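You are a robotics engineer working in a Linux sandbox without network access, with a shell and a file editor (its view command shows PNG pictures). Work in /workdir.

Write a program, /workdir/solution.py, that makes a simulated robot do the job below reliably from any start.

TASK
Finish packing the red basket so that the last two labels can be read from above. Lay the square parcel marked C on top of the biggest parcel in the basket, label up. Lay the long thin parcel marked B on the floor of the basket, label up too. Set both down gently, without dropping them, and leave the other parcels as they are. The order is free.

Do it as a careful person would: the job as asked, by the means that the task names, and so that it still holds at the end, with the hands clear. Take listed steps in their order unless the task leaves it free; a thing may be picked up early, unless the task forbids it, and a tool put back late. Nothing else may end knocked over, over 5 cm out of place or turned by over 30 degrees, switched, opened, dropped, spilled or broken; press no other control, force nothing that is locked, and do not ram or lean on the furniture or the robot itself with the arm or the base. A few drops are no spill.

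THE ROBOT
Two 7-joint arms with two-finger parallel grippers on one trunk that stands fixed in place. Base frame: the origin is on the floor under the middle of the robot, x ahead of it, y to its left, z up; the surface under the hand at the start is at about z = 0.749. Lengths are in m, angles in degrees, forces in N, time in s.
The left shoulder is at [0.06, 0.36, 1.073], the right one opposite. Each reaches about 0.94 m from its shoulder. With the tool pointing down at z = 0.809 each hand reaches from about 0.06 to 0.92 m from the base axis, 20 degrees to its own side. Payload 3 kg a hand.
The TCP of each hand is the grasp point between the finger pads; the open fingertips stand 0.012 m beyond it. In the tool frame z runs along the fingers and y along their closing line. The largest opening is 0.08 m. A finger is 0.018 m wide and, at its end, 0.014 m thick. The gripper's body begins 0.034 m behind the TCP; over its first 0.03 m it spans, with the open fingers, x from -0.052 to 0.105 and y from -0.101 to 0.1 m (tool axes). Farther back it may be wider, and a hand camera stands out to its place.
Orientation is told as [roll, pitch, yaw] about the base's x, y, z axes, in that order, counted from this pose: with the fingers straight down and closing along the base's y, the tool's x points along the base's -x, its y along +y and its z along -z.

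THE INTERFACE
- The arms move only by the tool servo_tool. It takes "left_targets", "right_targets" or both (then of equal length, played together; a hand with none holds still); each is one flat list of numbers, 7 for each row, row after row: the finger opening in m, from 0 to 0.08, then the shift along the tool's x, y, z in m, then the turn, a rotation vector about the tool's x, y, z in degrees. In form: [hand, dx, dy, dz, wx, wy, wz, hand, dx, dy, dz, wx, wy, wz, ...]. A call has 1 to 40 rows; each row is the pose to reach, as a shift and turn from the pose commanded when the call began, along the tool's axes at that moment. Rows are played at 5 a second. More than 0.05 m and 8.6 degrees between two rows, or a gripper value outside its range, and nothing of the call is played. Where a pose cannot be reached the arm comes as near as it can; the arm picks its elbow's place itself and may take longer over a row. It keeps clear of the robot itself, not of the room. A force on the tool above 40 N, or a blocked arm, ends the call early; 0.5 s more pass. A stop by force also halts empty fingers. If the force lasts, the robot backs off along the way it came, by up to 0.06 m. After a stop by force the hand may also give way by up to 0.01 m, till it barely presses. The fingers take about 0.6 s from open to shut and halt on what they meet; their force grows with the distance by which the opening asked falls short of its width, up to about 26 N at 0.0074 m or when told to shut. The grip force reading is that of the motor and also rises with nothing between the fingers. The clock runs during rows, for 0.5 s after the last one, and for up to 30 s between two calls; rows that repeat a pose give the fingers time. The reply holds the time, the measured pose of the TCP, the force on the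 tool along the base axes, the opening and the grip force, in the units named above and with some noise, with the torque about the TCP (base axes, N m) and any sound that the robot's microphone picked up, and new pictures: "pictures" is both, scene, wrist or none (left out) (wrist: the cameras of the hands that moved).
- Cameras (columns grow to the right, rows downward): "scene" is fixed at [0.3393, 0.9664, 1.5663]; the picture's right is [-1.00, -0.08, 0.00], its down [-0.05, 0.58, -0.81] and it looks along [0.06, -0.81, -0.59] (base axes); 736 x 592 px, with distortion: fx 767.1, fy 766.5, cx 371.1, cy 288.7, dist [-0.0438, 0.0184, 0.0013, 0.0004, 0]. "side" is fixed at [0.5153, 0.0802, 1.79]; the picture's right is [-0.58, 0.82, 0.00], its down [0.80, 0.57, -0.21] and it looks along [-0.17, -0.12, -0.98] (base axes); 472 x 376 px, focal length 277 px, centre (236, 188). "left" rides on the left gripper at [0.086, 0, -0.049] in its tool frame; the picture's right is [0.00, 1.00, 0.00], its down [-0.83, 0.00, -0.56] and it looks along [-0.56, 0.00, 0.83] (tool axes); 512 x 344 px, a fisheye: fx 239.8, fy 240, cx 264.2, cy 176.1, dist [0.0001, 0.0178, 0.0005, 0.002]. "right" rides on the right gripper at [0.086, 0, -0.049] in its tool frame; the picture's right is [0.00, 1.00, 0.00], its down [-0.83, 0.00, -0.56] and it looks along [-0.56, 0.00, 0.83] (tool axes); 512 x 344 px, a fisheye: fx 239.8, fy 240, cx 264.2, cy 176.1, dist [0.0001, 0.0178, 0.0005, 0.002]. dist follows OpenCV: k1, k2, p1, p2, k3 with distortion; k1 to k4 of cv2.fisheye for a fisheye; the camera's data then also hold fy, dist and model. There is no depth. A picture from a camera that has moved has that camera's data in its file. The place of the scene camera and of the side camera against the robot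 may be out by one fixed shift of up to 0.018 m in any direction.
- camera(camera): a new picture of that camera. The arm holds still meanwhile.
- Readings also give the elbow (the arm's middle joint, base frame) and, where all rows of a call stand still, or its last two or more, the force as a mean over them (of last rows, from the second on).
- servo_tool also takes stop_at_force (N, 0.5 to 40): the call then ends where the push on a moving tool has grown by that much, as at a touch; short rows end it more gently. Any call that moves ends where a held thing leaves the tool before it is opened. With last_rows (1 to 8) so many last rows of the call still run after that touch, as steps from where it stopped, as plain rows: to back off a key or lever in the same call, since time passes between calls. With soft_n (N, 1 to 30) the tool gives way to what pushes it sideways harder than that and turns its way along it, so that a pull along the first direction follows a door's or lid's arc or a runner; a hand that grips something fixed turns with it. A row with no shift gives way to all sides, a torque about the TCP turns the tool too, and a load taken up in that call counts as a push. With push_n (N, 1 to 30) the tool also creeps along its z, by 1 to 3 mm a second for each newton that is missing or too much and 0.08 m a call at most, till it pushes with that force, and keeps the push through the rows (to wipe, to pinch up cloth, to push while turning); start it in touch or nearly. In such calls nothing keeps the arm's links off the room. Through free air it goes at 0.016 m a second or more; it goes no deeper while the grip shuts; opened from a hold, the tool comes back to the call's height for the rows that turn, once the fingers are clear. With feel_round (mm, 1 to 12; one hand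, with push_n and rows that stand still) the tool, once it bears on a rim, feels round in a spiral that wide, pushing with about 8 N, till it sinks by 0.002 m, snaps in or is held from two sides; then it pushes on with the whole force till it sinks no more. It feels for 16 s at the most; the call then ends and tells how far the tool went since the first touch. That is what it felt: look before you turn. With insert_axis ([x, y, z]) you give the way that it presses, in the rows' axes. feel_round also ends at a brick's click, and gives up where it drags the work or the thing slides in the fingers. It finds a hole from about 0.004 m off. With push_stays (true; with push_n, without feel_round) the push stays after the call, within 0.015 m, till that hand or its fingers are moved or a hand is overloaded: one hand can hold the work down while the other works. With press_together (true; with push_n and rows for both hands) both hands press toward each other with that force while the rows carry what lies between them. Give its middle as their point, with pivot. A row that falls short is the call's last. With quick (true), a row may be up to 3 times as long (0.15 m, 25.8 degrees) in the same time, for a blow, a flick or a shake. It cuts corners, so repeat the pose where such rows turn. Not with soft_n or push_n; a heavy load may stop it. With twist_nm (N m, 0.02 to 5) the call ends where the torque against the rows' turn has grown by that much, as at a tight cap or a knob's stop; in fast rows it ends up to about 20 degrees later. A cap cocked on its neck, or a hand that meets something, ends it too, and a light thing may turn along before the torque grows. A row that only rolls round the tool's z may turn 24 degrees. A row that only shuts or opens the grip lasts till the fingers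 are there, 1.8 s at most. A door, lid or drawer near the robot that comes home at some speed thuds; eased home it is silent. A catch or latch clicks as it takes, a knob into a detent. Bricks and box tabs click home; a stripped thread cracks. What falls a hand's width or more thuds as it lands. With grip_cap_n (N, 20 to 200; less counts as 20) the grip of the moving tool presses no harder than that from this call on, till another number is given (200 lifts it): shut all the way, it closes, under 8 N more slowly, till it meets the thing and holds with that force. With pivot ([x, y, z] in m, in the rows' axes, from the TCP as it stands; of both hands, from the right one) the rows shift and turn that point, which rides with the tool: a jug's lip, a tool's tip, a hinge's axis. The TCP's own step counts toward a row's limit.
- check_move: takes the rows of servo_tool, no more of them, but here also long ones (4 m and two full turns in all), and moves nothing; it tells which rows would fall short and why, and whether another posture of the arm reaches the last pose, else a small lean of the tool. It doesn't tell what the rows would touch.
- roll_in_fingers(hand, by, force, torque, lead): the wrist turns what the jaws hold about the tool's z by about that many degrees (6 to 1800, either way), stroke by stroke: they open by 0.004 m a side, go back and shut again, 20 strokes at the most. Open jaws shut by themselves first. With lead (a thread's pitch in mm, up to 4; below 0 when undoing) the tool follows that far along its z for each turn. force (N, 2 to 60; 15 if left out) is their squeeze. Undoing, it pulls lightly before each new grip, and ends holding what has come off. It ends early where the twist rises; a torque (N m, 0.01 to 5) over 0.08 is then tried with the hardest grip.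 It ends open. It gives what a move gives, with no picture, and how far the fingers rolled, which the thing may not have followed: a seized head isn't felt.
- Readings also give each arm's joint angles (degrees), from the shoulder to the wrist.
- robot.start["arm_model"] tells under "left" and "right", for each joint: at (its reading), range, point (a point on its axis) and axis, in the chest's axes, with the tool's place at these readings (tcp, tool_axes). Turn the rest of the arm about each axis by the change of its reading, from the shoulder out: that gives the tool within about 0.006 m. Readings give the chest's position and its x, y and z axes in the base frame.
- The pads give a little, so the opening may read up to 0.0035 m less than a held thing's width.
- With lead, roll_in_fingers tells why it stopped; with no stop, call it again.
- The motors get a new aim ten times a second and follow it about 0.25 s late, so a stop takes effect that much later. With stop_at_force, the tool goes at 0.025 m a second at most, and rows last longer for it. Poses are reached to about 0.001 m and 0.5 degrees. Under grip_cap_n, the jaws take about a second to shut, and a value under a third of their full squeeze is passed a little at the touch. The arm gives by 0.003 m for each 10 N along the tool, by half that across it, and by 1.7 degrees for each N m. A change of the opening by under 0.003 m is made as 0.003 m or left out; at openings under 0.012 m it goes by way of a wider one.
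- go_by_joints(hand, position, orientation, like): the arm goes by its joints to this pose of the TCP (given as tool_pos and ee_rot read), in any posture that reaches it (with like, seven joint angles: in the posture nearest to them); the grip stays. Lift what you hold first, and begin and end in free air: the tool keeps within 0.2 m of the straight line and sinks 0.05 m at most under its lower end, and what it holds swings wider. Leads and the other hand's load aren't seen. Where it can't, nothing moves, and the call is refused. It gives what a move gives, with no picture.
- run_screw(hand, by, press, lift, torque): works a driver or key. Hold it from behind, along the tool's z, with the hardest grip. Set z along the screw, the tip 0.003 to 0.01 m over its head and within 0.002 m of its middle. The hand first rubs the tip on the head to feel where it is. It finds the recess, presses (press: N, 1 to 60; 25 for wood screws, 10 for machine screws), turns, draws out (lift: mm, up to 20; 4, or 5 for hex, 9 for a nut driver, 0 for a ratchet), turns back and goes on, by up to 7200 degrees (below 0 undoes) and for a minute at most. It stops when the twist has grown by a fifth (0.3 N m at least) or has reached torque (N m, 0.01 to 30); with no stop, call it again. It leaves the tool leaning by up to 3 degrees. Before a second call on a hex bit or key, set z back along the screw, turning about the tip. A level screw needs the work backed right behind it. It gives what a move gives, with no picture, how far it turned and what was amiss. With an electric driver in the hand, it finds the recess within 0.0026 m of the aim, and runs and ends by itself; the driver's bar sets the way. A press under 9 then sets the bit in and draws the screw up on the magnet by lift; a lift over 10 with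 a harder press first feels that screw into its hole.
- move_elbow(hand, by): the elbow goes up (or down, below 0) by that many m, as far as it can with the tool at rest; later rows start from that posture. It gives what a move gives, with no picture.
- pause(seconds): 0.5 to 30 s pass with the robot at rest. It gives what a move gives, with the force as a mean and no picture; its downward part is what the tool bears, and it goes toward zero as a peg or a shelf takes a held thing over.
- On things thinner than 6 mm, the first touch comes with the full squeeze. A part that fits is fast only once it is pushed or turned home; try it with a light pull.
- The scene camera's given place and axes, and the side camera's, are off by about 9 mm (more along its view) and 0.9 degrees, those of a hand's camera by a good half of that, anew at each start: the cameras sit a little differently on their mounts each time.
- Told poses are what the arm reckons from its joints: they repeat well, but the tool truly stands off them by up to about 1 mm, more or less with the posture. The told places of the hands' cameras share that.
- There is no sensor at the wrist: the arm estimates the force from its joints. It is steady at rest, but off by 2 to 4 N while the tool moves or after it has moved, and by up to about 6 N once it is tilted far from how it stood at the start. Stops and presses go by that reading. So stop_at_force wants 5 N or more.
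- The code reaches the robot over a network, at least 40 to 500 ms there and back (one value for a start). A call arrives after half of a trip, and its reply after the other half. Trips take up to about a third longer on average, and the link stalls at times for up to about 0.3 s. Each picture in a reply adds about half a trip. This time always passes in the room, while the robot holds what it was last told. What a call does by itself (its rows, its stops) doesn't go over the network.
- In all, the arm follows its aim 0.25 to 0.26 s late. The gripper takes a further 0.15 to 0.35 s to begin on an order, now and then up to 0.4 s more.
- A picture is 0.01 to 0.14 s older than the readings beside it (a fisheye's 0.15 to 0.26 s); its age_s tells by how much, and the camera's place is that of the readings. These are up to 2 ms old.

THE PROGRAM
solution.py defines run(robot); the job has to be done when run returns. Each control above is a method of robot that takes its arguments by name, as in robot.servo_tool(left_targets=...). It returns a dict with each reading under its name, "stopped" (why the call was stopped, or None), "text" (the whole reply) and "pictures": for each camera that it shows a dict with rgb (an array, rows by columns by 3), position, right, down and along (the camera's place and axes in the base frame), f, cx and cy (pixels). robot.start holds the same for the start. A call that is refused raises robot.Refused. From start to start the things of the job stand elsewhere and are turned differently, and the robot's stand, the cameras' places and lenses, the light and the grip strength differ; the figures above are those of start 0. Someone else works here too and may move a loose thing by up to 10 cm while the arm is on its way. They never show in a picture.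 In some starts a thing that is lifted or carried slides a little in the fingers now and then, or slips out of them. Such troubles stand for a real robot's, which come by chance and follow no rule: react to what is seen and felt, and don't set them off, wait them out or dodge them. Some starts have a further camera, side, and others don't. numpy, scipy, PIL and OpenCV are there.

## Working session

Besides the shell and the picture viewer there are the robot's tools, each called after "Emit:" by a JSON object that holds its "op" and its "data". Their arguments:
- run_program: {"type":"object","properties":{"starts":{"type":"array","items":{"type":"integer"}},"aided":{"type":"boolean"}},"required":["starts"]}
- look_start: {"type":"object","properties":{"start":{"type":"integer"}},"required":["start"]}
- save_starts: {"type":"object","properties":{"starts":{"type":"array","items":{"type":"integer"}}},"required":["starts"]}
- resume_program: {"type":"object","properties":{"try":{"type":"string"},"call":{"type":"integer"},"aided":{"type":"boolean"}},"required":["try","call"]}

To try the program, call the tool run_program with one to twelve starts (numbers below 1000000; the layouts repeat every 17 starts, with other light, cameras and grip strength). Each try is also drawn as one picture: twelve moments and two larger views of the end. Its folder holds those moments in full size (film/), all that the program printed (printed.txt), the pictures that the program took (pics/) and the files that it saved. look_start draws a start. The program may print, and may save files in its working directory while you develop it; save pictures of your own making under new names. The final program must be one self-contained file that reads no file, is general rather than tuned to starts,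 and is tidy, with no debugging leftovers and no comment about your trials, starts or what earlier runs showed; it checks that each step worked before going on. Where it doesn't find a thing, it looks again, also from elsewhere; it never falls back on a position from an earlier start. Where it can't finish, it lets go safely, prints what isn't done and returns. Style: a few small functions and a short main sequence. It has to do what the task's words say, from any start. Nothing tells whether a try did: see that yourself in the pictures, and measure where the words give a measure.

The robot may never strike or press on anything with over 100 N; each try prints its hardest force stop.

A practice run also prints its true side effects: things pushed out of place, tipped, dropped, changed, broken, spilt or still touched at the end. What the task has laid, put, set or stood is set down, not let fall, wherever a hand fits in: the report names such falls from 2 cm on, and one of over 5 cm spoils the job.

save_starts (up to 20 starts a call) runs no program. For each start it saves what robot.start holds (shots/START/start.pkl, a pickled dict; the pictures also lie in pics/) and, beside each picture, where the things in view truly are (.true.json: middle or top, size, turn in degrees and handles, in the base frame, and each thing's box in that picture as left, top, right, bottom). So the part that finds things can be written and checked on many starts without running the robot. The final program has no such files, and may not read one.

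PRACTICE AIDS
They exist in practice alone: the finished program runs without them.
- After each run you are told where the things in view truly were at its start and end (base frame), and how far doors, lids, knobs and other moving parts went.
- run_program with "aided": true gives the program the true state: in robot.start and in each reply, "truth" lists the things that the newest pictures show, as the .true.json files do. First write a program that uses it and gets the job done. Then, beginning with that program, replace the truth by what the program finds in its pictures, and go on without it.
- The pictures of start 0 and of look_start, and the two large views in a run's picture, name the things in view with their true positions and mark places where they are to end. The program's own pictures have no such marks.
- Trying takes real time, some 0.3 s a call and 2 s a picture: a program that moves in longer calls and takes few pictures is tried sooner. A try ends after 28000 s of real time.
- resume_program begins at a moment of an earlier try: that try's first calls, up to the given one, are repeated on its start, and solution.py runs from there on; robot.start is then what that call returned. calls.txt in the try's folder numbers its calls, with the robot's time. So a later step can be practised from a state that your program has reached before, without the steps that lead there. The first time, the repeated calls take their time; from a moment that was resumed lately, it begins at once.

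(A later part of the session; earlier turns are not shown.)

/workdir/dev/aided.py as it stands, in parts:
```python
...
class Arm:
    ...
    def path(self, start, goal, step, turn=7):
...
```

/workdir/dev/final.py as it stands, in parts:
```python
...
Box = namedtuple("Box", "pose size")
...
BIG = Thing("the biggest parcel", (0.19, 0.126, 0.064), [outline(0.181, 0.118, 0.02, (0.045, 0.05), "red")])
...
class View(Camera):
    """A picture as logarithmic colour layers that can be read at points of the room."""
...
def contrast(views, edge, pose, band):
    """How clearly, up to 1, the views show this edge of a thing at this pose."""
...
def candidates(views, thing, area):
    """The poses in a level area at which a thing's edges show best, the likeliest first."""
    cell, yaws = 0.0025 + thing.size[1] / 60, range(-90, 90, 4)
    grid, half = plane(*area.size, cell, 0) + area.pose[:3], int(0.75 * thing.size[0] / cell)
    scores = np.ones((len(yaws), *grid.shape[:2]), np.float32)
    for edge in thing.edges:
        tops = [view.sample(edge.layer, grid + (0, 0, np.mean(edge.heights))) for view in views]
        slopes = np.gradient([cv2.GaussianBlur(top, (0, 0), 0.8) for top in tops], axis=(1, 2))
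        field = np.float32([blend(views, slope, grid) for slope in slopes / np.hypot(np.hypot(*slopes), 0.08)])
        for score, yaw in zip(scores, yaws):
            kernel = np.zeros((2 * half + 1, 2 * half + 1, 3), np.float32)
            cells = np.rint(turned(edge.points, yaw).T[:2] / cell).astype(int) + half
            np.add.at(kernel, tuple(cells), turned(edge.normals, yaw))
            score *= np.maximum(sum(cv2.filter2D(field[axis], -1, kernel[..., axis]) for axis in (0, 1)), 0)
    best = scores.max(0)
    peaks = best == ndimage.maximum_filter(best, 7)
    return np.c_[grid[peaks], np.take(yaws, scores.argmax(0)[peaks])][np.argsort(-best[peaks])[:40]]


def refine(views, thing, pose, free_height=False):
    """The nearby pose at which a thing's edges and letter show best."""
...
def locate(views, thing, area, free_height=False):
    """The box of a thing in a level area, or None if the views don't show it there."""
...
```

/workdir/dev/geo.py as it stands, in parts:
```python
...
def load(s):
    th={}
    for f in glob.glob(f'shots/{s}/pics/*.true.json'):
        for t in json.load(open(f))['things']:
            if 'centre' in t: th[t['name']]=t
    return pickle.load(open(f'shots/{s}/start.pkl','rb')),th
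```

```bash
cd /workdir && sed -n 298,326p dev/final.py; cat dev/mont.py; python - <<'E'
import pickle
for s in (13,16):
    L=pickle.load(open(f'runs/009_start{s}/log.pkl','rb'))
    print(s,[(i,l['side'][0],l['tag'],round(l['pose'][2],3)) for i,l in enumerate(L) if l['pose'][2]<0.95])
E
cat runs/009_start16/printed.txt; grep -v "None\|grip" runs/009_start16/notes.txt | cut -c1-230
```

```text
# Planning

def wires(x, y, z, step):
    """Points along the edges of a block."""
    ticks = [np.linspace(low, high, int((high - low) / step) + 2) for low, high in (x, y, z)]
    points = np.array(list(itertools.product(*ticks)))
    return points[((points == points[0]) | (points == points[-1])).sum(1) >= 2]


def hand_points(grasp):
    """Points round the fingers, the palm, the camera and the wrist, in the frame of the grasped parcel."""
    tip, root = grasp.opening / 2 + 0.015, grasp.opening / 2 + 0.026
    palm = wires((-0.019, 0.019), (-0.102, 0.102), (-0.11, -0.034), 0.012)
    palm[:, 0] *= np.interp(palm[:, 2], (-0.1, -0.034), (1.5, 1))
    points = np.vstack([wires((-0.01, 0.01), (-tip, tip), (-0.01, 0.012), 0.1),
                        wires((-0.01, 0.01), (-root, root), (-0.034, -0.025), 0.1), palm,
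                        wires((-0.052, -0.028), (-0.021, 0.021), (-0.09, -0.046), 0.03),
                        wires((0.075, 0.112), (-0.014, 0.014), (-0.078, -0.04), 0.03),
                        wires((-0.044, 0.044), (-0.044, 0.09), (-0.16, -0.11), 0.03)])
    return points @ tool_axes(grasp.turn, grasp.lean).T + (grasp.along, 0, grasp.height)


def parcel_points(parcel):
    length, width, height = parcel.size
    return wires((-length / 2, length / 2), (-width / 2, width / 2), (0, height), 0.012)


def leeway(arm, grasp, points, poses, basket, boxes):
    """The least distance left to the basket's flared walls, to the boxes and to the limits of the arm."""
import pickle,sys,numpy as np,cv2
ims=[]
tags=sys.argv[1].split(',')
for f in sys.argv[3:]:
    for e in pickle.load(open(f'runs/{f}/log.pkl','rb')):
        if e['tag'].split()[0] in tags or e['tag'] in tags:
            im=e['picture']['rgb'][...,::-1].copy(); cv2.putText(im,f[9:]+' '+e['side']+' '+e['tag'],(5,20),0,0.6,(0,255,255),1); ims.append(im)
n=int(sys.argv[2])
while len(ims)%n: ims.append(0*ims[0])
cv2.imwrite('/tmp/m.png',np.vstack([np.hstack(ims[i:i+n]) for i in range(0,len(ims),n)]))
13 [(18, 'r', '112.9', np.float64(0.864)), (19, 'r', '116.3', np.float64(0.829)), (40, 'r', '235.2', np.float64(0.864)), (41, 'r', '238.5', np.float64(0.828)), (62, 'r', '356.8', np.float64(0.863)), (63, 'r', '360.2', np.float64(0.829)), (84, 'r', '479.0', np.float64(0.864)), (85, 'r', '482.4', np.float64(0.829)), (106, 'r', '599.4', np.float64(0.863)), (107, 'r', '602.8', np.float64(0.829)), (128, 'r', '717.7', np.float64(0.864)), (129, 'r', '721.2', np.float64(0.828)), (150, 'l', '838.5', np.float64(0.864)), (151, 'l', '841.9', np.float64(0.829)), (172, 'l', '960.1', np.float64(0.864)), (173, 'l', '963.5', np.float64(0.829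)), (174, 'l', '981.1', np.float64(0.945))]
16 [(18, 'r', '105.9', np.float64(0.861)), (19, 'r', '108.9', np.float64(0.826)), (24, 'r', '161.0', np.float64(0.861)), (25, 'r', '164.0', np.float64(0.826)), (27, 'r', '182.0', np.float64(0.941)), (32, 'l', '254.3', np.float64(0.873)), (33, 'l', '257.2', np.float64(0.838)), (38, 'l', '309.7', np.float64(0.872)), (39, 'l', '312.6', np.float64(0.836)), (44, 'l', '362.0', np.float64(0.861)), (45, 'l', '365.0', np.float64(0.826)), (50, 'l', '424.4', np.float64(0.86)), (51, 'l', '427.4', np.float64(0.825)), (52, 'l', '444.6', np.float64(0.941)), (76, 'l', '590.5', np.float64(0.871)), (77, 'l', '593.4', np.float64(0.836)), (78, 'l', '606.4', np.float64(0.94))]
Looking again, as parcel B is no longer where it was seen.
Looking again, as parcel B is no longer where it was seen.
Looking again, as parcel B is no longer where it was seen.
Looking again, as no hand gets at parcel C.
Looking again, as no hand gets at parcel C.
Looking again, as no hand gets at parcel C.
Not done: parcel C was not seen lying label up in its place.
calibrate 2.5s [3.7361, 4.5636, 6.263] [0.3, -0.1351, -0.5165]
calibrate 1.6s [3.9981, 1.1592, 5.8346] [-0.487, 0.1756, -0.1592]
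locate 0.4s the basket 16 0.75 [0.6502, 0.1478, 0.7505, -88.3073] [0.572] False
locate 0.1s the biggest parcel 2 0.7552 [0.7098, 0.2045, 0.7552, -88.37] [0.6765] False
locate 8.5s parcel B 18 0.7512 [0.488, -0.3526, 0.7512, -6.9496] [0.6813, 0.8662] 0.943
locate 1.5s parcel C 2 0.7552 [0.4143, 0.2801, 0.7621, 68.3012] [0.3025, 0.684] 0.8777
locate 6.4s parcel C 18 0.7512 [0.4075, 0.2832, 0.7512, 67.4965] [0.5655, 0.8591] 0.9458
find_clutter 0.0s [0.7647, 0.048, 0.7512, 1.9213, 0.027, 0.104] [0.6785, 0.0241, 0.7512, 1.9213, 0.071, 0.034]
find_spot 1.8s right [0.035, 0.018, 0.0, 0.0, 0.049] [0.6334, 0.0834, 0.7552, 170.9375] 0.012
locate 0.3s the basket 2 0.75 [0.6209, 0.1564, 0.7697, -88.416] [0.2449] False
locate 0.1s the biggest parcel 2 0.7547 [0.7111, 0.2047, 0.7547, -88.6228] [0.613] False
locate 2.5s parcel B 4 0.7507 [0.425, -0.285, 0.7507, -6.1975] [0.4586, 0.6679] 0.902
locate 0.7s parcel C 2 0.7847 [0.4113, 0.2816, 0.7596, 68.5294] [0.6181, 0.8089] 0.8619
locate 1.6s parcel C 4 0.7507 [0.4074, 0.2832, 0.7507, 69.21] [0.5692, 0.8314] 0.9002
find_clutter 0.0s [0.7644, 0.048, 0.7507, 1.877, 0.028, 0.106] [0.6781, 0.0247, 0.7507, 1.877, 0.072, 0.035]
find_spot 1.3s right [0.035, 0.018, 0.0, 0.0, 0.049] [0.6337, 0.0836, 0.7547, 170.625] 0.0122
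close_in 16.8s right [0.035, 0.018, 0.0, 0.0, 0.049] [0.425, -0.285, 0.7507, -6.1975] [0.4258, -0.2844, 0.7507, -6.5589]
locate 0.1s the basket 2 0.7507 [0.6484, 0.1568, 0.7507, -88.4641] [0.2891] False
grasp_as_seen 0.2s [0.0345, 0.0183, 0.0, 0.0, 0.049]
  move right 198.6 [0.5997, 0.0892, 0.764, 170.625, 0.0] [0.6004, 0.09, 0.7731, 170.9, -0.1] stopped in row 28 (right hand): the force on the tool changed by as much as was asked; the commanded pose now  [-0.8, -0.5, 1.1] 0.0289 [
locate 0.2s the basket 2 0.75 [0.6243, 0.1686, 0.7666, -86.902] [0.2226] False
locate 0.1s the biggest parcel 2 0.7548 [0.7108, 0.2041, 0.7548, -88.1941] [0.6251] False
locate 0.8s parcel B 2 0.7548 [0.6339, 0.0838, 0.7627, -8.9693] [0.921, 0.8838] 0.9121
locate 0.7s parcel C 2 0.7548 [0.413, 0.2808, 0.7619, -111.299] [0.5818, 0.7996] 0.8631
locate 0.7s parcel C 2 0.7848 [0.4124, 0.2811, 0.761, 68.8096] [0.5767, 0.8016] 0.8666
locate 1.6s parcel C 4 0.7508 [0.4075, 0.2832, 0.7508, 68.4354] [0.545, 0.8318] 0.9074
find_clutter 0.0s [0.7648, 0.0476, 0.7508, 1.8958, 0.027, 0.104] [0.6785, 0.0242, 0.7508, 1.8957, 0.071, 0.035]
find_spot 1.2s left [0.035, 0.018, 0.0, 0.0, 0.049] [0.6335, 0.083, 0.7548, -189.375] 0.0121
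locate 0.2s the basket 2 0.75 [0.6236, 0.1668, 0.7667, -87.5832] [0.2211] False
locate 0.1s the biggest parcel 2 0.7547 [0.7104, 0.204, 0.7547, -88.5858] [0.6152] False
locate 0.6s parcel B 2 0.7547 [0.6339, 0.0836, 0.7617, -9.2828] [0.9201, 0.8821] 0.9264
locate 0.6s parcel C 2 0.7547 [0.411, 0.2819, 0.7584, -111.4083] [0.5597, 0.802] 0.8684
locate 0.7s parcel C 2 0.8187 [0.4111, 0.2818, 0.7585, 69.1553] [0.5605, 0.8003] 0.8677
locate 0.6s parcel C 2 0.7847 [0.4135, 0.2809, 0.7621, 68.4525] [0.5768, 0.7871] 0.8598
locate 1.3s parcel C 4 0.7507 [0.4076, 0.2831, 0.7507, 68.0024] [0.5409, 0.8297] 0.9031
find_clutter 0.0s [0.7646, 0.0479, 0.7507, 1.9785, 0.028, 0.104] [0.6788, 0.0244, 0.7507, 1.9785, 0.071, 0.035]
find_spot 1.1s left [0.035, 0.018, 0.0, 0.0, 0.049] [0.6337, 0.0832, 0.7547, -189.0625] 0.012
locate 0.2s the basket 2 0.75 [0.6469, 0.1491, 0.751, -88.1915] [0.2299] False
locate 0.1s the biggest parcel 2 0.7552 [0.7096, 0.2045, 0.7552, -88.2777] [0.6726] False
locate 0.6s parcel B 2 0.7552 [0.6343, 0.0824, 0.7567, -8.5956] [0.9285, 0.8802] 0.9351
locate 1.2s parcel C 4 0.7512 [0.4066, 0.2831, 0.7512, 68.2024] [0.4144, 0.7527] 0.8908
find_clutter 0.0s [0.7653, 0.0482, 0.7512, 2.1539, 0.027, 0.104] [0.6791, 0.0246, 0.7512, 0.364, 0.0715, 0.0341]
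close_in 12.7s left [0.0, 0.045, 80.0, 0.0, 0.0] [0.4066, 0.2831, 0.7512, -111.7976] [0.4082, 0.2839, 0.7512, -112.6101]
  move left 372.7 [0.4082, 0.2839, 0.7872, -32.6101, 0.0] [0.4077, 0.2843, 0.796, -32.8, -0.1] stopped in row 24 (left hand): the force on the tool changed by as much as was asked; the commanded pose now l [1.7, -0.3, 0.5] 0.0 [22
locate 0.2s the basket 2 0.75 [0.6236, 0.168, 0.767, -87.0846] [0.2219] False
locate 0.1s the biggest parcel 2 0.7545 [0.7111, 0.2042, 0.7545, -88.2166] [0.6227] False
locate 0.7s parcel B 2 0.7545 [0.6342, 0.0829, 0.7576, -9.2] [0.9111, 0.8808] 0.9287
locate 1.5s parcel C 4 0.7505 [0.3565, 0.2823, 0.7505, 66.5539] [0.5121, 0.8194] 0.8044
find_clutter 0.0s [0.765, 0.0473, 0.7505, 1.8564, 0.027, 0.105] [0.6787, 0.025, 0.7505, 1.8564, 0.071, 0.036]
find_spot 0.7s left [0.0, 0.018, 0.0, 0.0, 0.08] [0.7111, 0.2042, 0.8185, 1.875] 0.0274
close_in 14.2s left [0.0, 0.018, 0.0, 0.0, 0.08] [0.3565, 0.2823, 0.7505, -113.4461] [0.3568, 0.2795, 0.7505, -111.6141]
  move left 457.6 [0.7111, 0.2042, 0.8275, 1.875, 0.0] [0.7111, 0.2041, 0.8361, 2.0, -0.1] stopped in row 27 (left hand): the force on the tool changed by as much as was asked; the commanded pose now l [-0.5, 1.1, 1.0] 0.0733 [40.
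locate 0.2s the basket 2 0.75 [0.6242, 0.1673, 0.7669, -87.2757] [0.2222] False
locate 0.1s the biggest parcel 2 0.7548 [0.7097, 0.2043, 0.7548, -88.4598] [0.6194] False
locate 0.9s parcel B 2 0.7548 [0.6335, 0.0843, 0.764, -9.0814] [0.9241, 0.8837] 0.9249
locate 0.5s the basket 16 0.75 [0.6501, 0.1476, 0.7505, -88.3779] [0.5772] False
locate 0.1s the biggest parcel 2 0.7546 [0.7095, 0.2046, 0.7546, -88.3368] [0.6817] False
locate 0.8s parcel B 2 0.7546 [0.6342, 0.0833, 0.761, -9.1802] [0.9255, 0.8803] 0.9331
locate 3.6s parcel C 18 0.7506 [0.7559, 0.155, 0.7506, -101.4641] [0.0903, 0.1711] 0.7407
find_clutter 0.0s [0.7645, 0.0479, 0.7506, 1.8429, 0.027, 0.104] [0.6787, 0.0246, 0.7506, 1.8429, 0.072, 0.035]
find_spot 1.3s left [0.035, 0.018, 0.0, 0.0, 0.049] [0.6334, 0.0835, 0.7546, -189.0625] 0.0118
close_in 17.1s left [0.035, 0.018, 0.0, 0.0, 0.049] [0.6342, 0.0833, 0.761, -189.1802] [0.6361, 0.0825, 0.761, -189.1816]
locate 0.1s the basket 2 0.7506 [0.6491, 0.1567, 0.7506, -88.6079] [0.2202] False
grasp_as_seen 0.2s [0.0318, 0.0243, 0.0, 0.0, 0.049]
  move left 622.1 [0.6019, 0.0885, 0.7699, -189.0625, 0.0] [0.6021, 0.0888, 0.779, -189.1, -0.1] stopped in row 26 (left hand): the force on the tool changed by as much as was asked; the commanded pose now l [0.8, 1.0, 1.5] 0.0285
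locate 0.2s the basket 2 0.75 [0.6233, 0.1668, 0.7674, -87.3547] [0.2183] False
locate 0.1s the biggest parcel 2 0.7546 [0.7102, 0.204, 0.7546, -88.7861] [0.6082] False
locate 0.6s parcel B 2 0.7546 [0.6345, 0.0842, 0.7619, -9.2913] [0.9204, 0.879] 0.9283
locate 0.4s the basket 16 0.75 [0.6502, 0.1477, 0.7506, -88.3311] [0.5716] False
locate 0.1s the biggest parcel 2 0.7548 [0.7094, 0.2047, 0.7548, -88.2413] [0.6838] False
locate 0.6s parcel B 2 0.7548 [0.6346, 0.0839, 0.7582, -8.7724] [0.9289, 0.8794] 0.9347
locate 3.5s parcel C 18 0.7508 [0.7561, 0.1548, 0.7508, -106.3528] [0.0821, 0.1632] 0.735
find_clutter 0.0s [0.7647, 0.0481, 0.7508, 1.7637, 0.026, 0.104] [0.6778, 0.0254, 0.7508, 1.7637, 0.071, 0.034]
locate 0.2s the basket 2 0.75 [0.623, 0.1679, 0.7674, -87.4433] [0.2213] False
locate 0.1s the biggest parcel 2 0.7547 [0.7106, 0.2043, 0.7547, -88.3518] [0.6136] False
locate 0.8s parcel B 2 0.7547 [0.6346, 0.0845, 0.763, -8.7625] [0.9203, 0.8806] 0.9234
locate 0.4s the basket 16 0.75 [0.6502, 0.1476, 0.7505, -88.3245] [0.5745] False
locate 0.1s the biggest parcel 2 0.7547 [0.7097, 0.2046, 0.7547, -88.3341] [0.6815] False
locate 0.7s parcel B 2 0.7547 [0.6349, 0.0834, 0.757, -8.746] [0.9284, 0.8822] 0.9378
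locate 3.3s parcel C 18 0.7507 [0.7564, 0.1548, 0.7507, -103.3929] [0.0911, 0.1805] 0.7236
find_clutter 0.0s [0.7653, 0.0478, 0.7507, 1.8282, 0.026, 0.104] [0.679, 0.0251, 0.7507, 1.8282, 0.072, 0.034]
locate 0.2s the basket 2 0.75 [0.6199, 0.1569, 0.7712, -88.655] [0.2598] False
locate 0.1s the biggest parcel 2 0.7545 [0.7108, 0.2044, 0.7545, -88.3221] [0.6016] False
locate 0.7s parcel B 2 0.7545 [0.6348, 0.0828, 0.7539, -8.7111] [0.9106, 0.8711] 0.9427
locate 0.4s the basket 16 0.75 [0.6499, 0.1476, 0.7505, -88.2884] [0.5758] False
locate 0.2s the biggest parcel 2 0.7549 [0.7093, 0.2042, 0.7549, -88.3279] [0.685] False
locate 0.8s parcel B 2 0.7549 [0.6344, 0.0833, 0.7573, -8.8576] [0.9285, 0.877] 0.9378
locate 4.6s parcel C 18 0.7509 [0.7549, 0.1539, 0.7509, -123.8013] [0.0857, 0.1471] 0.796
find_clutter 0.0s [0.7644, 0.0471, 0.7509, 1.7888, 0.027, 0.103] [0.678, 0.0249, 0.7509, 1.7888, 0.071, 0.034]
locate 0.3s the basket 2 0.75 [0.623, 0.1684, 0.7681, -87.0126] [0.2205] False
locate 0.2s the biggest parcel 2 0.7548 [0.7105, 0.2044, 0.7548, -88.4033] [0.6127] False
locate 0.8s parcel B 2 0.7548 [0.6347, 0.0836, 0.7565, -8.7136] [0.913, 0.8724] 0.93
locate 0.5s the basket 16 0.75 [0.6502, 0.1475, 0.7507, -88.3417] [0.5708] False
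locate 0.1s the biggest parcel 2 0.7549 [0.7097, 0.2047, 0.7549, -88.3169] [0.6811] False
locate 0.8s parcel B 2 0.7549 [0.635, 0.0835, 0.758, -8.7436] [0.9227, 0.87] 0.9377
find_clutter 0.0s [0.765, 0.0481, 0.7509, 1.8176, 0.026, 0.104] [0.6787, 0.0253, 0.7509, 1.8176, 0.072, 0.034]
```

```bash
cd /workdir && cat > dev/show.py <<'E'
import pickle,sys,numpy as np,cv2
# usage: show.py ncols run:idx,idx ...
ims=[]
for a in sys.argv[2:]:
    f,idx=a.split(':'); L=pickle.load(open(f'runs/{f}/log.pkl','rb'))
    for i in idx.split(','):
        e=L[int(i)]; im=e['picture']['rgb'][...,::-1].copy(); cv2.putText(im,f[9:]+' '+e['side']+' #'+i+' '+e['tag'],(5,20),0,0.6,(0,255,255),1); ims.append(im)
n=int(sys.argv[1])
while len(ims)%n: ims.append(0*ims[0])
cv2.imwrite('/tmp/m.png',np.vstack([np.hstack(ims[i:i+n]) for i in range(0,len(ims),n)]))
E
python dev/show.py 3 009_start13:18,19,150,151,172,173,-1,-2 009_start16:32,33,-1,-2
```

```text
(no output)
```

View /tmp/m.png

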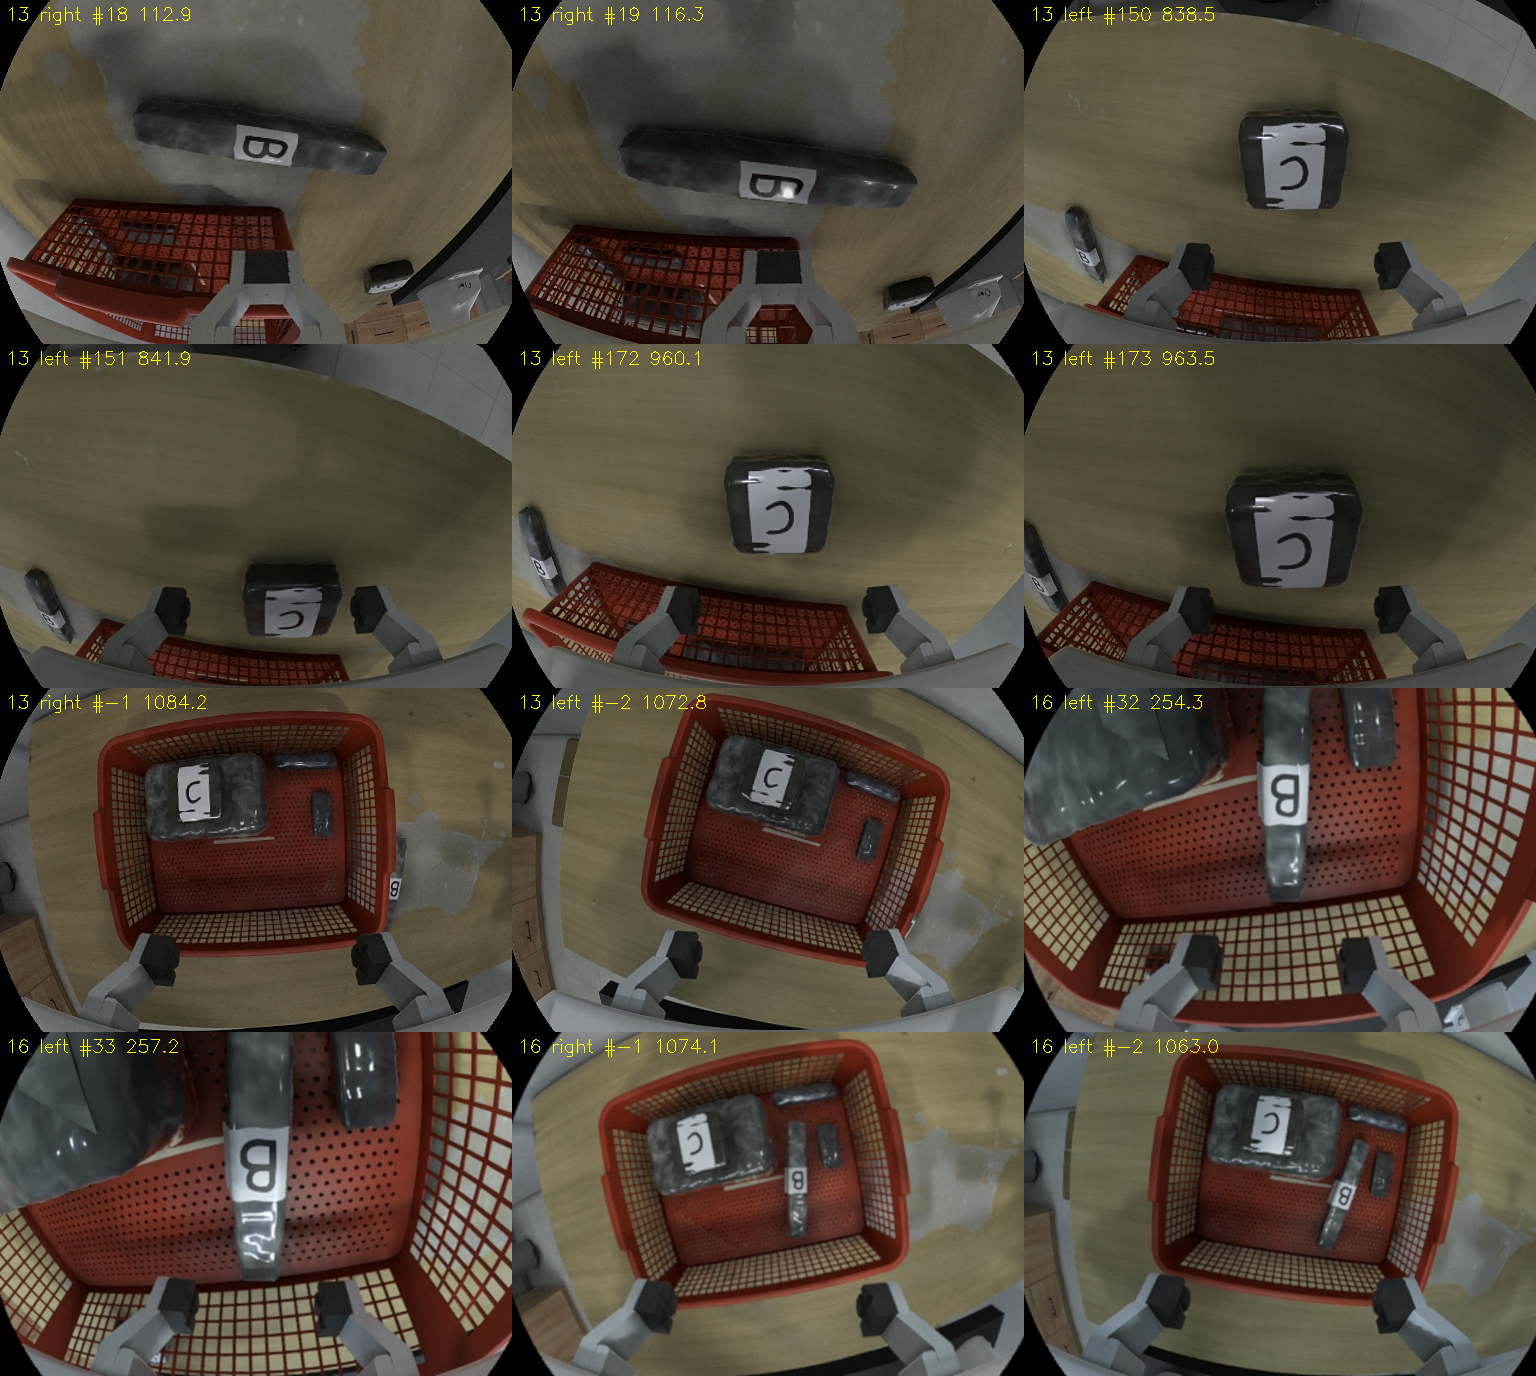

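```bash
cd /workdir && ls dev; sed -n 1,60p dev/t6.py; python - <<'E'
import pickle
L=pickle.load(open('runs/006_start130/log.pkl','rb'))
print([(l['side'][0],l['tag']) for l in L]); print(L[0].keys()); print(L[-1]['K'])
E
```

```text
aided.py
ba.py
base.py
e1.py
e2.py
e3.py
final.py
geo.py
hooks.py
mont.py
mounts.pkl
mounts2.pkl
mounts3.pkl
mounts4.pkl
place.py
show.py
t1.py
t2.py
t3.py
t4.py
t5.py
t6.py
vis.py
import sys; sys.path.insert(0,'dev')
from t3 import *
rows=[]
for f in sorted(glob.glob('runs/00[56]*/log.pkl')):
    for e in pickle.load(open(f,'rb')):
        if e['tag']=='hover thin stick parcel':
            v=View(e['picture'],M[f,e['side']]); t=tp(e['K'],'thin stick parcel'); pts=placed(plane(.23,.08,.0005,.018),t)
            rgb=cv2.remap(e['picture']['rgb'],np.float32(v.pixels(pts)),None,cv2.INTER_LINEAR).transpose(1,0,2)[...,::-1]
            l=v.sample('light',pts).T; l=np.nan_to_num((l-np.nanmean(l))*150+128)
            w=np.log(rgb[...,2]+8.)-np.log(rgb[...,0]+8.); w=(w-w.mean())*500+128
            rows.append((contrast([v],STICK.edges[0],t,.002),f,np.hstack([rgb*1.5,np.dstack([l]*3),np.dstack([w]*3)])))
rows.sort(key=lambda r:r[0]); print([(round(r[0],2),r[1][14:17]) for r in rows])
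cv2.imwrite('/tmp/m.png',np.clip(np.vstack([r[2] for r in rows[:5]]),0,255).astype(np.uint8))
[('l', 'start'), ('l', 'park'), ('r', 'start'), ('r', 'park'), ('l', 'survey'), ('l', 'basket1'), ('l', 'basket2'), ('r', 'survey'), ('r', 'basket1'), ('r', 'basket2'), ('r', 'hover thin stick parcel'), ('r', 'close thin stick parcel'), ('r', 'trouble'), ('r', 'trouble2'), ('r', 'parked'), ('r', 'hover thin stick parcel'), ('r', 'close thin stick parcel'), ('r', 'held thin stick parcel'), ('r', 'lifted thin stick parcel'), ('r', 'over thin stick parcel'), ('r', 'low thin stick parcel'), ('r', 'left thin stick parcel'), ('r', 'done thin stick parcel'), ('r', 'done2 thin stick parcel'), ('l', 'hover square parcel'), ('l', 'close square parcel'), ('l', 'held square parcel'), ('l', 'lifted square parcel'), ('l', 'over square parcel'), ('l', 'low square parcel'), ('l', 'left square parcel'), ('l', 'done square parcel'), ('l', 'done2 square parcel'), ('l', 'end'), ('r', 'end')]
dict_keys(['tag', 'side', 'picture', 'K', 'pose', 'opening'])
{'square parcel': {'name': 'square parcel', 'centre': [0.743, -0.008, 0.837], 'size': [0.077, 0.073, 0.032], 'yaw': 6.0, 'tilt': 0, 'foot_top_z': [0.821, 0.853]}, 'big parcel': {'name': 'big parcel', 'centre': [0.757, -0.015, 0.789], 'size': [0.19, 0.126, 0.064], 'yaw': -85.0, 'tilt': 180, 'foot_top_z': [0.757, 0.821]}, 'thin stick parcel': {'name': 'thin stick parcel', 'centre': [0.69, -0.139, 0.769], 'size': [0.183, 0.029, 0.024], 'yaw': -5.0, 'tilt': 0, 'foot_top_z': [0.757, 0.781]}, 'floor': {'name': 'red basket', 'top': [0.703, -0.073, 0.757], 'size': [0.32, 0.244], 'yaw': -84.0}, 'red basket': {'name': 'red basket', 'centre': [0.703, -0.073, 0.813], 'size': [0.394, 0.314, 0.12], 'yaw': -84.0, 'tilt': 0, 'foot_top_z': [0.753, 0.873]}, 'tiny parcel':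 {'name': 'tiny parcel', 'centre': [0.739, -0.196, 0.764], 'size': [0.073, 0.033, 0.014], 'yaw': 5.0, 'tilt': 180, 'foot_top_z': [0.757, 0.771]}, 'short roll parcel': {'name': 'short roll parcel', 'centre': [0.825, -0.166, 0.768], 'size': [0.107, 0.029, 0.022], 'yaw': -85.0, 'tilt': 180, 'foot_top_z': [0.757, 0.779]}}
```

```bash
cd /workdir && python - <<'E'
import re
s=open('dev/final.py').read()
s=s.replace("score *= np.maximum(sum(cv2.filter2D(field[axis], -1, kernel[..., axis]) for axis in (0, 1)), 0)",
"score *= np.maximum(sum(cv2.filter2D(field[axis], -1, kernel[..., axis]) for axis in (0, 1)) + 25, 0)")
open('dev/final.py','w').write(s)
E
cat > dev/u1.py <<'E'
import sys,glob,pickle; sys.path.insert(0,'dev')
from final import *
np.set_printoptions(precision=3,suppress=True,linewidth=200)
M=pickle.load(open('dev/mounts4.pkl','rb'))
def tp(K,n): k=K[n]; return np.array([*k['centre'][:2],k['foot_top_z'][0],k['yaw']])
def err(p,t): d=p-t; return np.r_[d[:3]*1000,(d[3]+90)%180-90].round(1)
if __name__=='__main__':
  for f in sorted(glob.glob('runs/00[567]*/log.pkl')):
    if (f,'left') not in M: continue
    out=[]
    for e in pickle.load(open(f,'rb')):
        if e['tag'].startswith('over'):
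            v=[View(e['picture'],M[f,e['side']])]; t=tp(e['K'],'big parcel'); p=refine(v,BIG,t)
            b=locate(v,BIG,Box(t,(.5,.5)))
            out+=[e['tag'][5:9],err(p,t),round(contrast(v,BIG.edges[0],p,.003),2), b and err(b.pose,t)]
    print(f[9:17],*out)
E
python dev/u1.py
```

```text
start103 thin [-1.5  5.1  0.  -2.2] 0.42 [-161.5 -114.     0.    78.6] squa [3.1 2.  0.  0.4] 0.55 [3.  1.8 0.  0.6]
start104 thin [0.7 7.6 0.  0.5] 0.28 [-166.   -95.4    0.    81.2] squa [ 4.1 -1.4  0.   0.4] 0.52 [ 4.2 -1.3  0.   0.4]
start105 thin [14.8  1.1  0.   0.1] 0.27 [ 63.1 -97.3   0.   -0.4] squa [ 1.6  1.6  0.  -0.2] 0.56 [ 1.5  1.6  0.  -0.2]
start106 thin [-1.7  4.7  0.  -0.9] 0.32 [-163.8  -94.     0.    80.6] squa [3.8 2.1 0.  0.9] 0.58 [3.8 2.2 0.  0.9]
start107 thin [-0.6  6.6  0.  -1.6] 0.44 [-101.4 -128.8    0.    78.7] squa [ 4.1 -0.2  0.   0.4] 0.51 [ 4.  -0.3  0.   0.4]
start110 thin [-0.7  6.8  0.  -1. ] 0.33 [-138.9  142.8    0.   -87.4] squa [2.6 0.9 0.  0.7] 0.62 [2.6 0.9 0.  0.7]
start111 thin [ 2.1 10.   0.   0.7] 0.47 [2.1 9.9 0.  0.7] squa [-0.4 11.6  0.   0.3] 0.29 [ 4.1 63.6  0.   0.7]
start108 thin [-1.9  5.8  0.  -1.4] 0.4 [-140.8 -129.3    0.    80.2] squa [-2.8  7.3  0.   0.5] 0.28 [   6.9 -228.9    0.     1.8]
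start113 thin [-1.2  6.2  0.  -1.6] 0.31 [-122.3 -112.3    0.    78.1] squa [4.2 2.2 0.  0.4] 0.4 [-5.3 -1.7  0.  -8.7]
start125 thin [-0.8  5.5  0.  -1.3] 0.31 [-155.   -95.8    0.    81.1] squa [-1.1 -0.1  0.   0.5] 0.51 [-1.  -0.1  0.   0.5]
start126 thin [-1.2  8.2  0.  -1.1] 0.3 [-157.4  -77.8    0.    74.9] squa [-8.1  1.4  0.  -0.2] 0.49 [-8.1  1.3  0.  -0.2]
start129 thin [0.7 7.5 0.  0.4] 0.3 None squa [-0.4  0.7  0.   0.2] 0.46 [-0.5  0.7  0.   0.3]
start130 thin [-1.   4.3  0.   0. ] 0.28 None squa [5.7 3.1 0.  0.5] 0.4 [5.7 3.  0.  0.5]
start131 thin [ 0.8  5.5  0.  -0.8] 0.47 [-139.3  139.3    0.   -89.7] squa [-0.6 10.2  0.   0. ] 0.27 [-1.1 -0.1  0.  -0.2]
start132 thin [14.3  0.3  0.   0.5] 0.35 [14.2  0.1  0.   0.5] squa [2.  0.7 0.  0.3] 0.49 [2.  0.7 0.  0.2]
start133 thin [-0.8  7.6  0.  -2.8] 0.32 [-114.2  189.5    0.    30.1] squa [ 4.4 -0.   0.   0.3] 0.66 [ 4.3 -0.   0.   0.3]
start134 thin [-2.   4.8  0.  -1.8] 0.32 [-173.8  -74.2    0.    78.3] squa [14.9 -0.1  0.   0.1] 0.36 [3.  1.5 0.  0. ]
start136 thin [2.8 4.8 0.  0.6] 0.27 [-161.6  -73.3    0.    78.7] squa [ 5.7 -0.4  0.   1. ] 0.6 [ 5.6 -0.4  0.   0.7]
start137 thin [-0.3  7.5  0.  -0.3] 0.27 [-138.4  -96.1    0.    75.5] squa [2.3 0.7 0.  0. ] 0.61 [2.4 0.7 0.  0.1]
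start110
start113
start129
start136
start5/l
start6/l
```

```bash
cd /workdir && python dev/mont.py over 3 006_start130 006_start131 006_start132 006_start133 && echo ok
```

```text
ok
```

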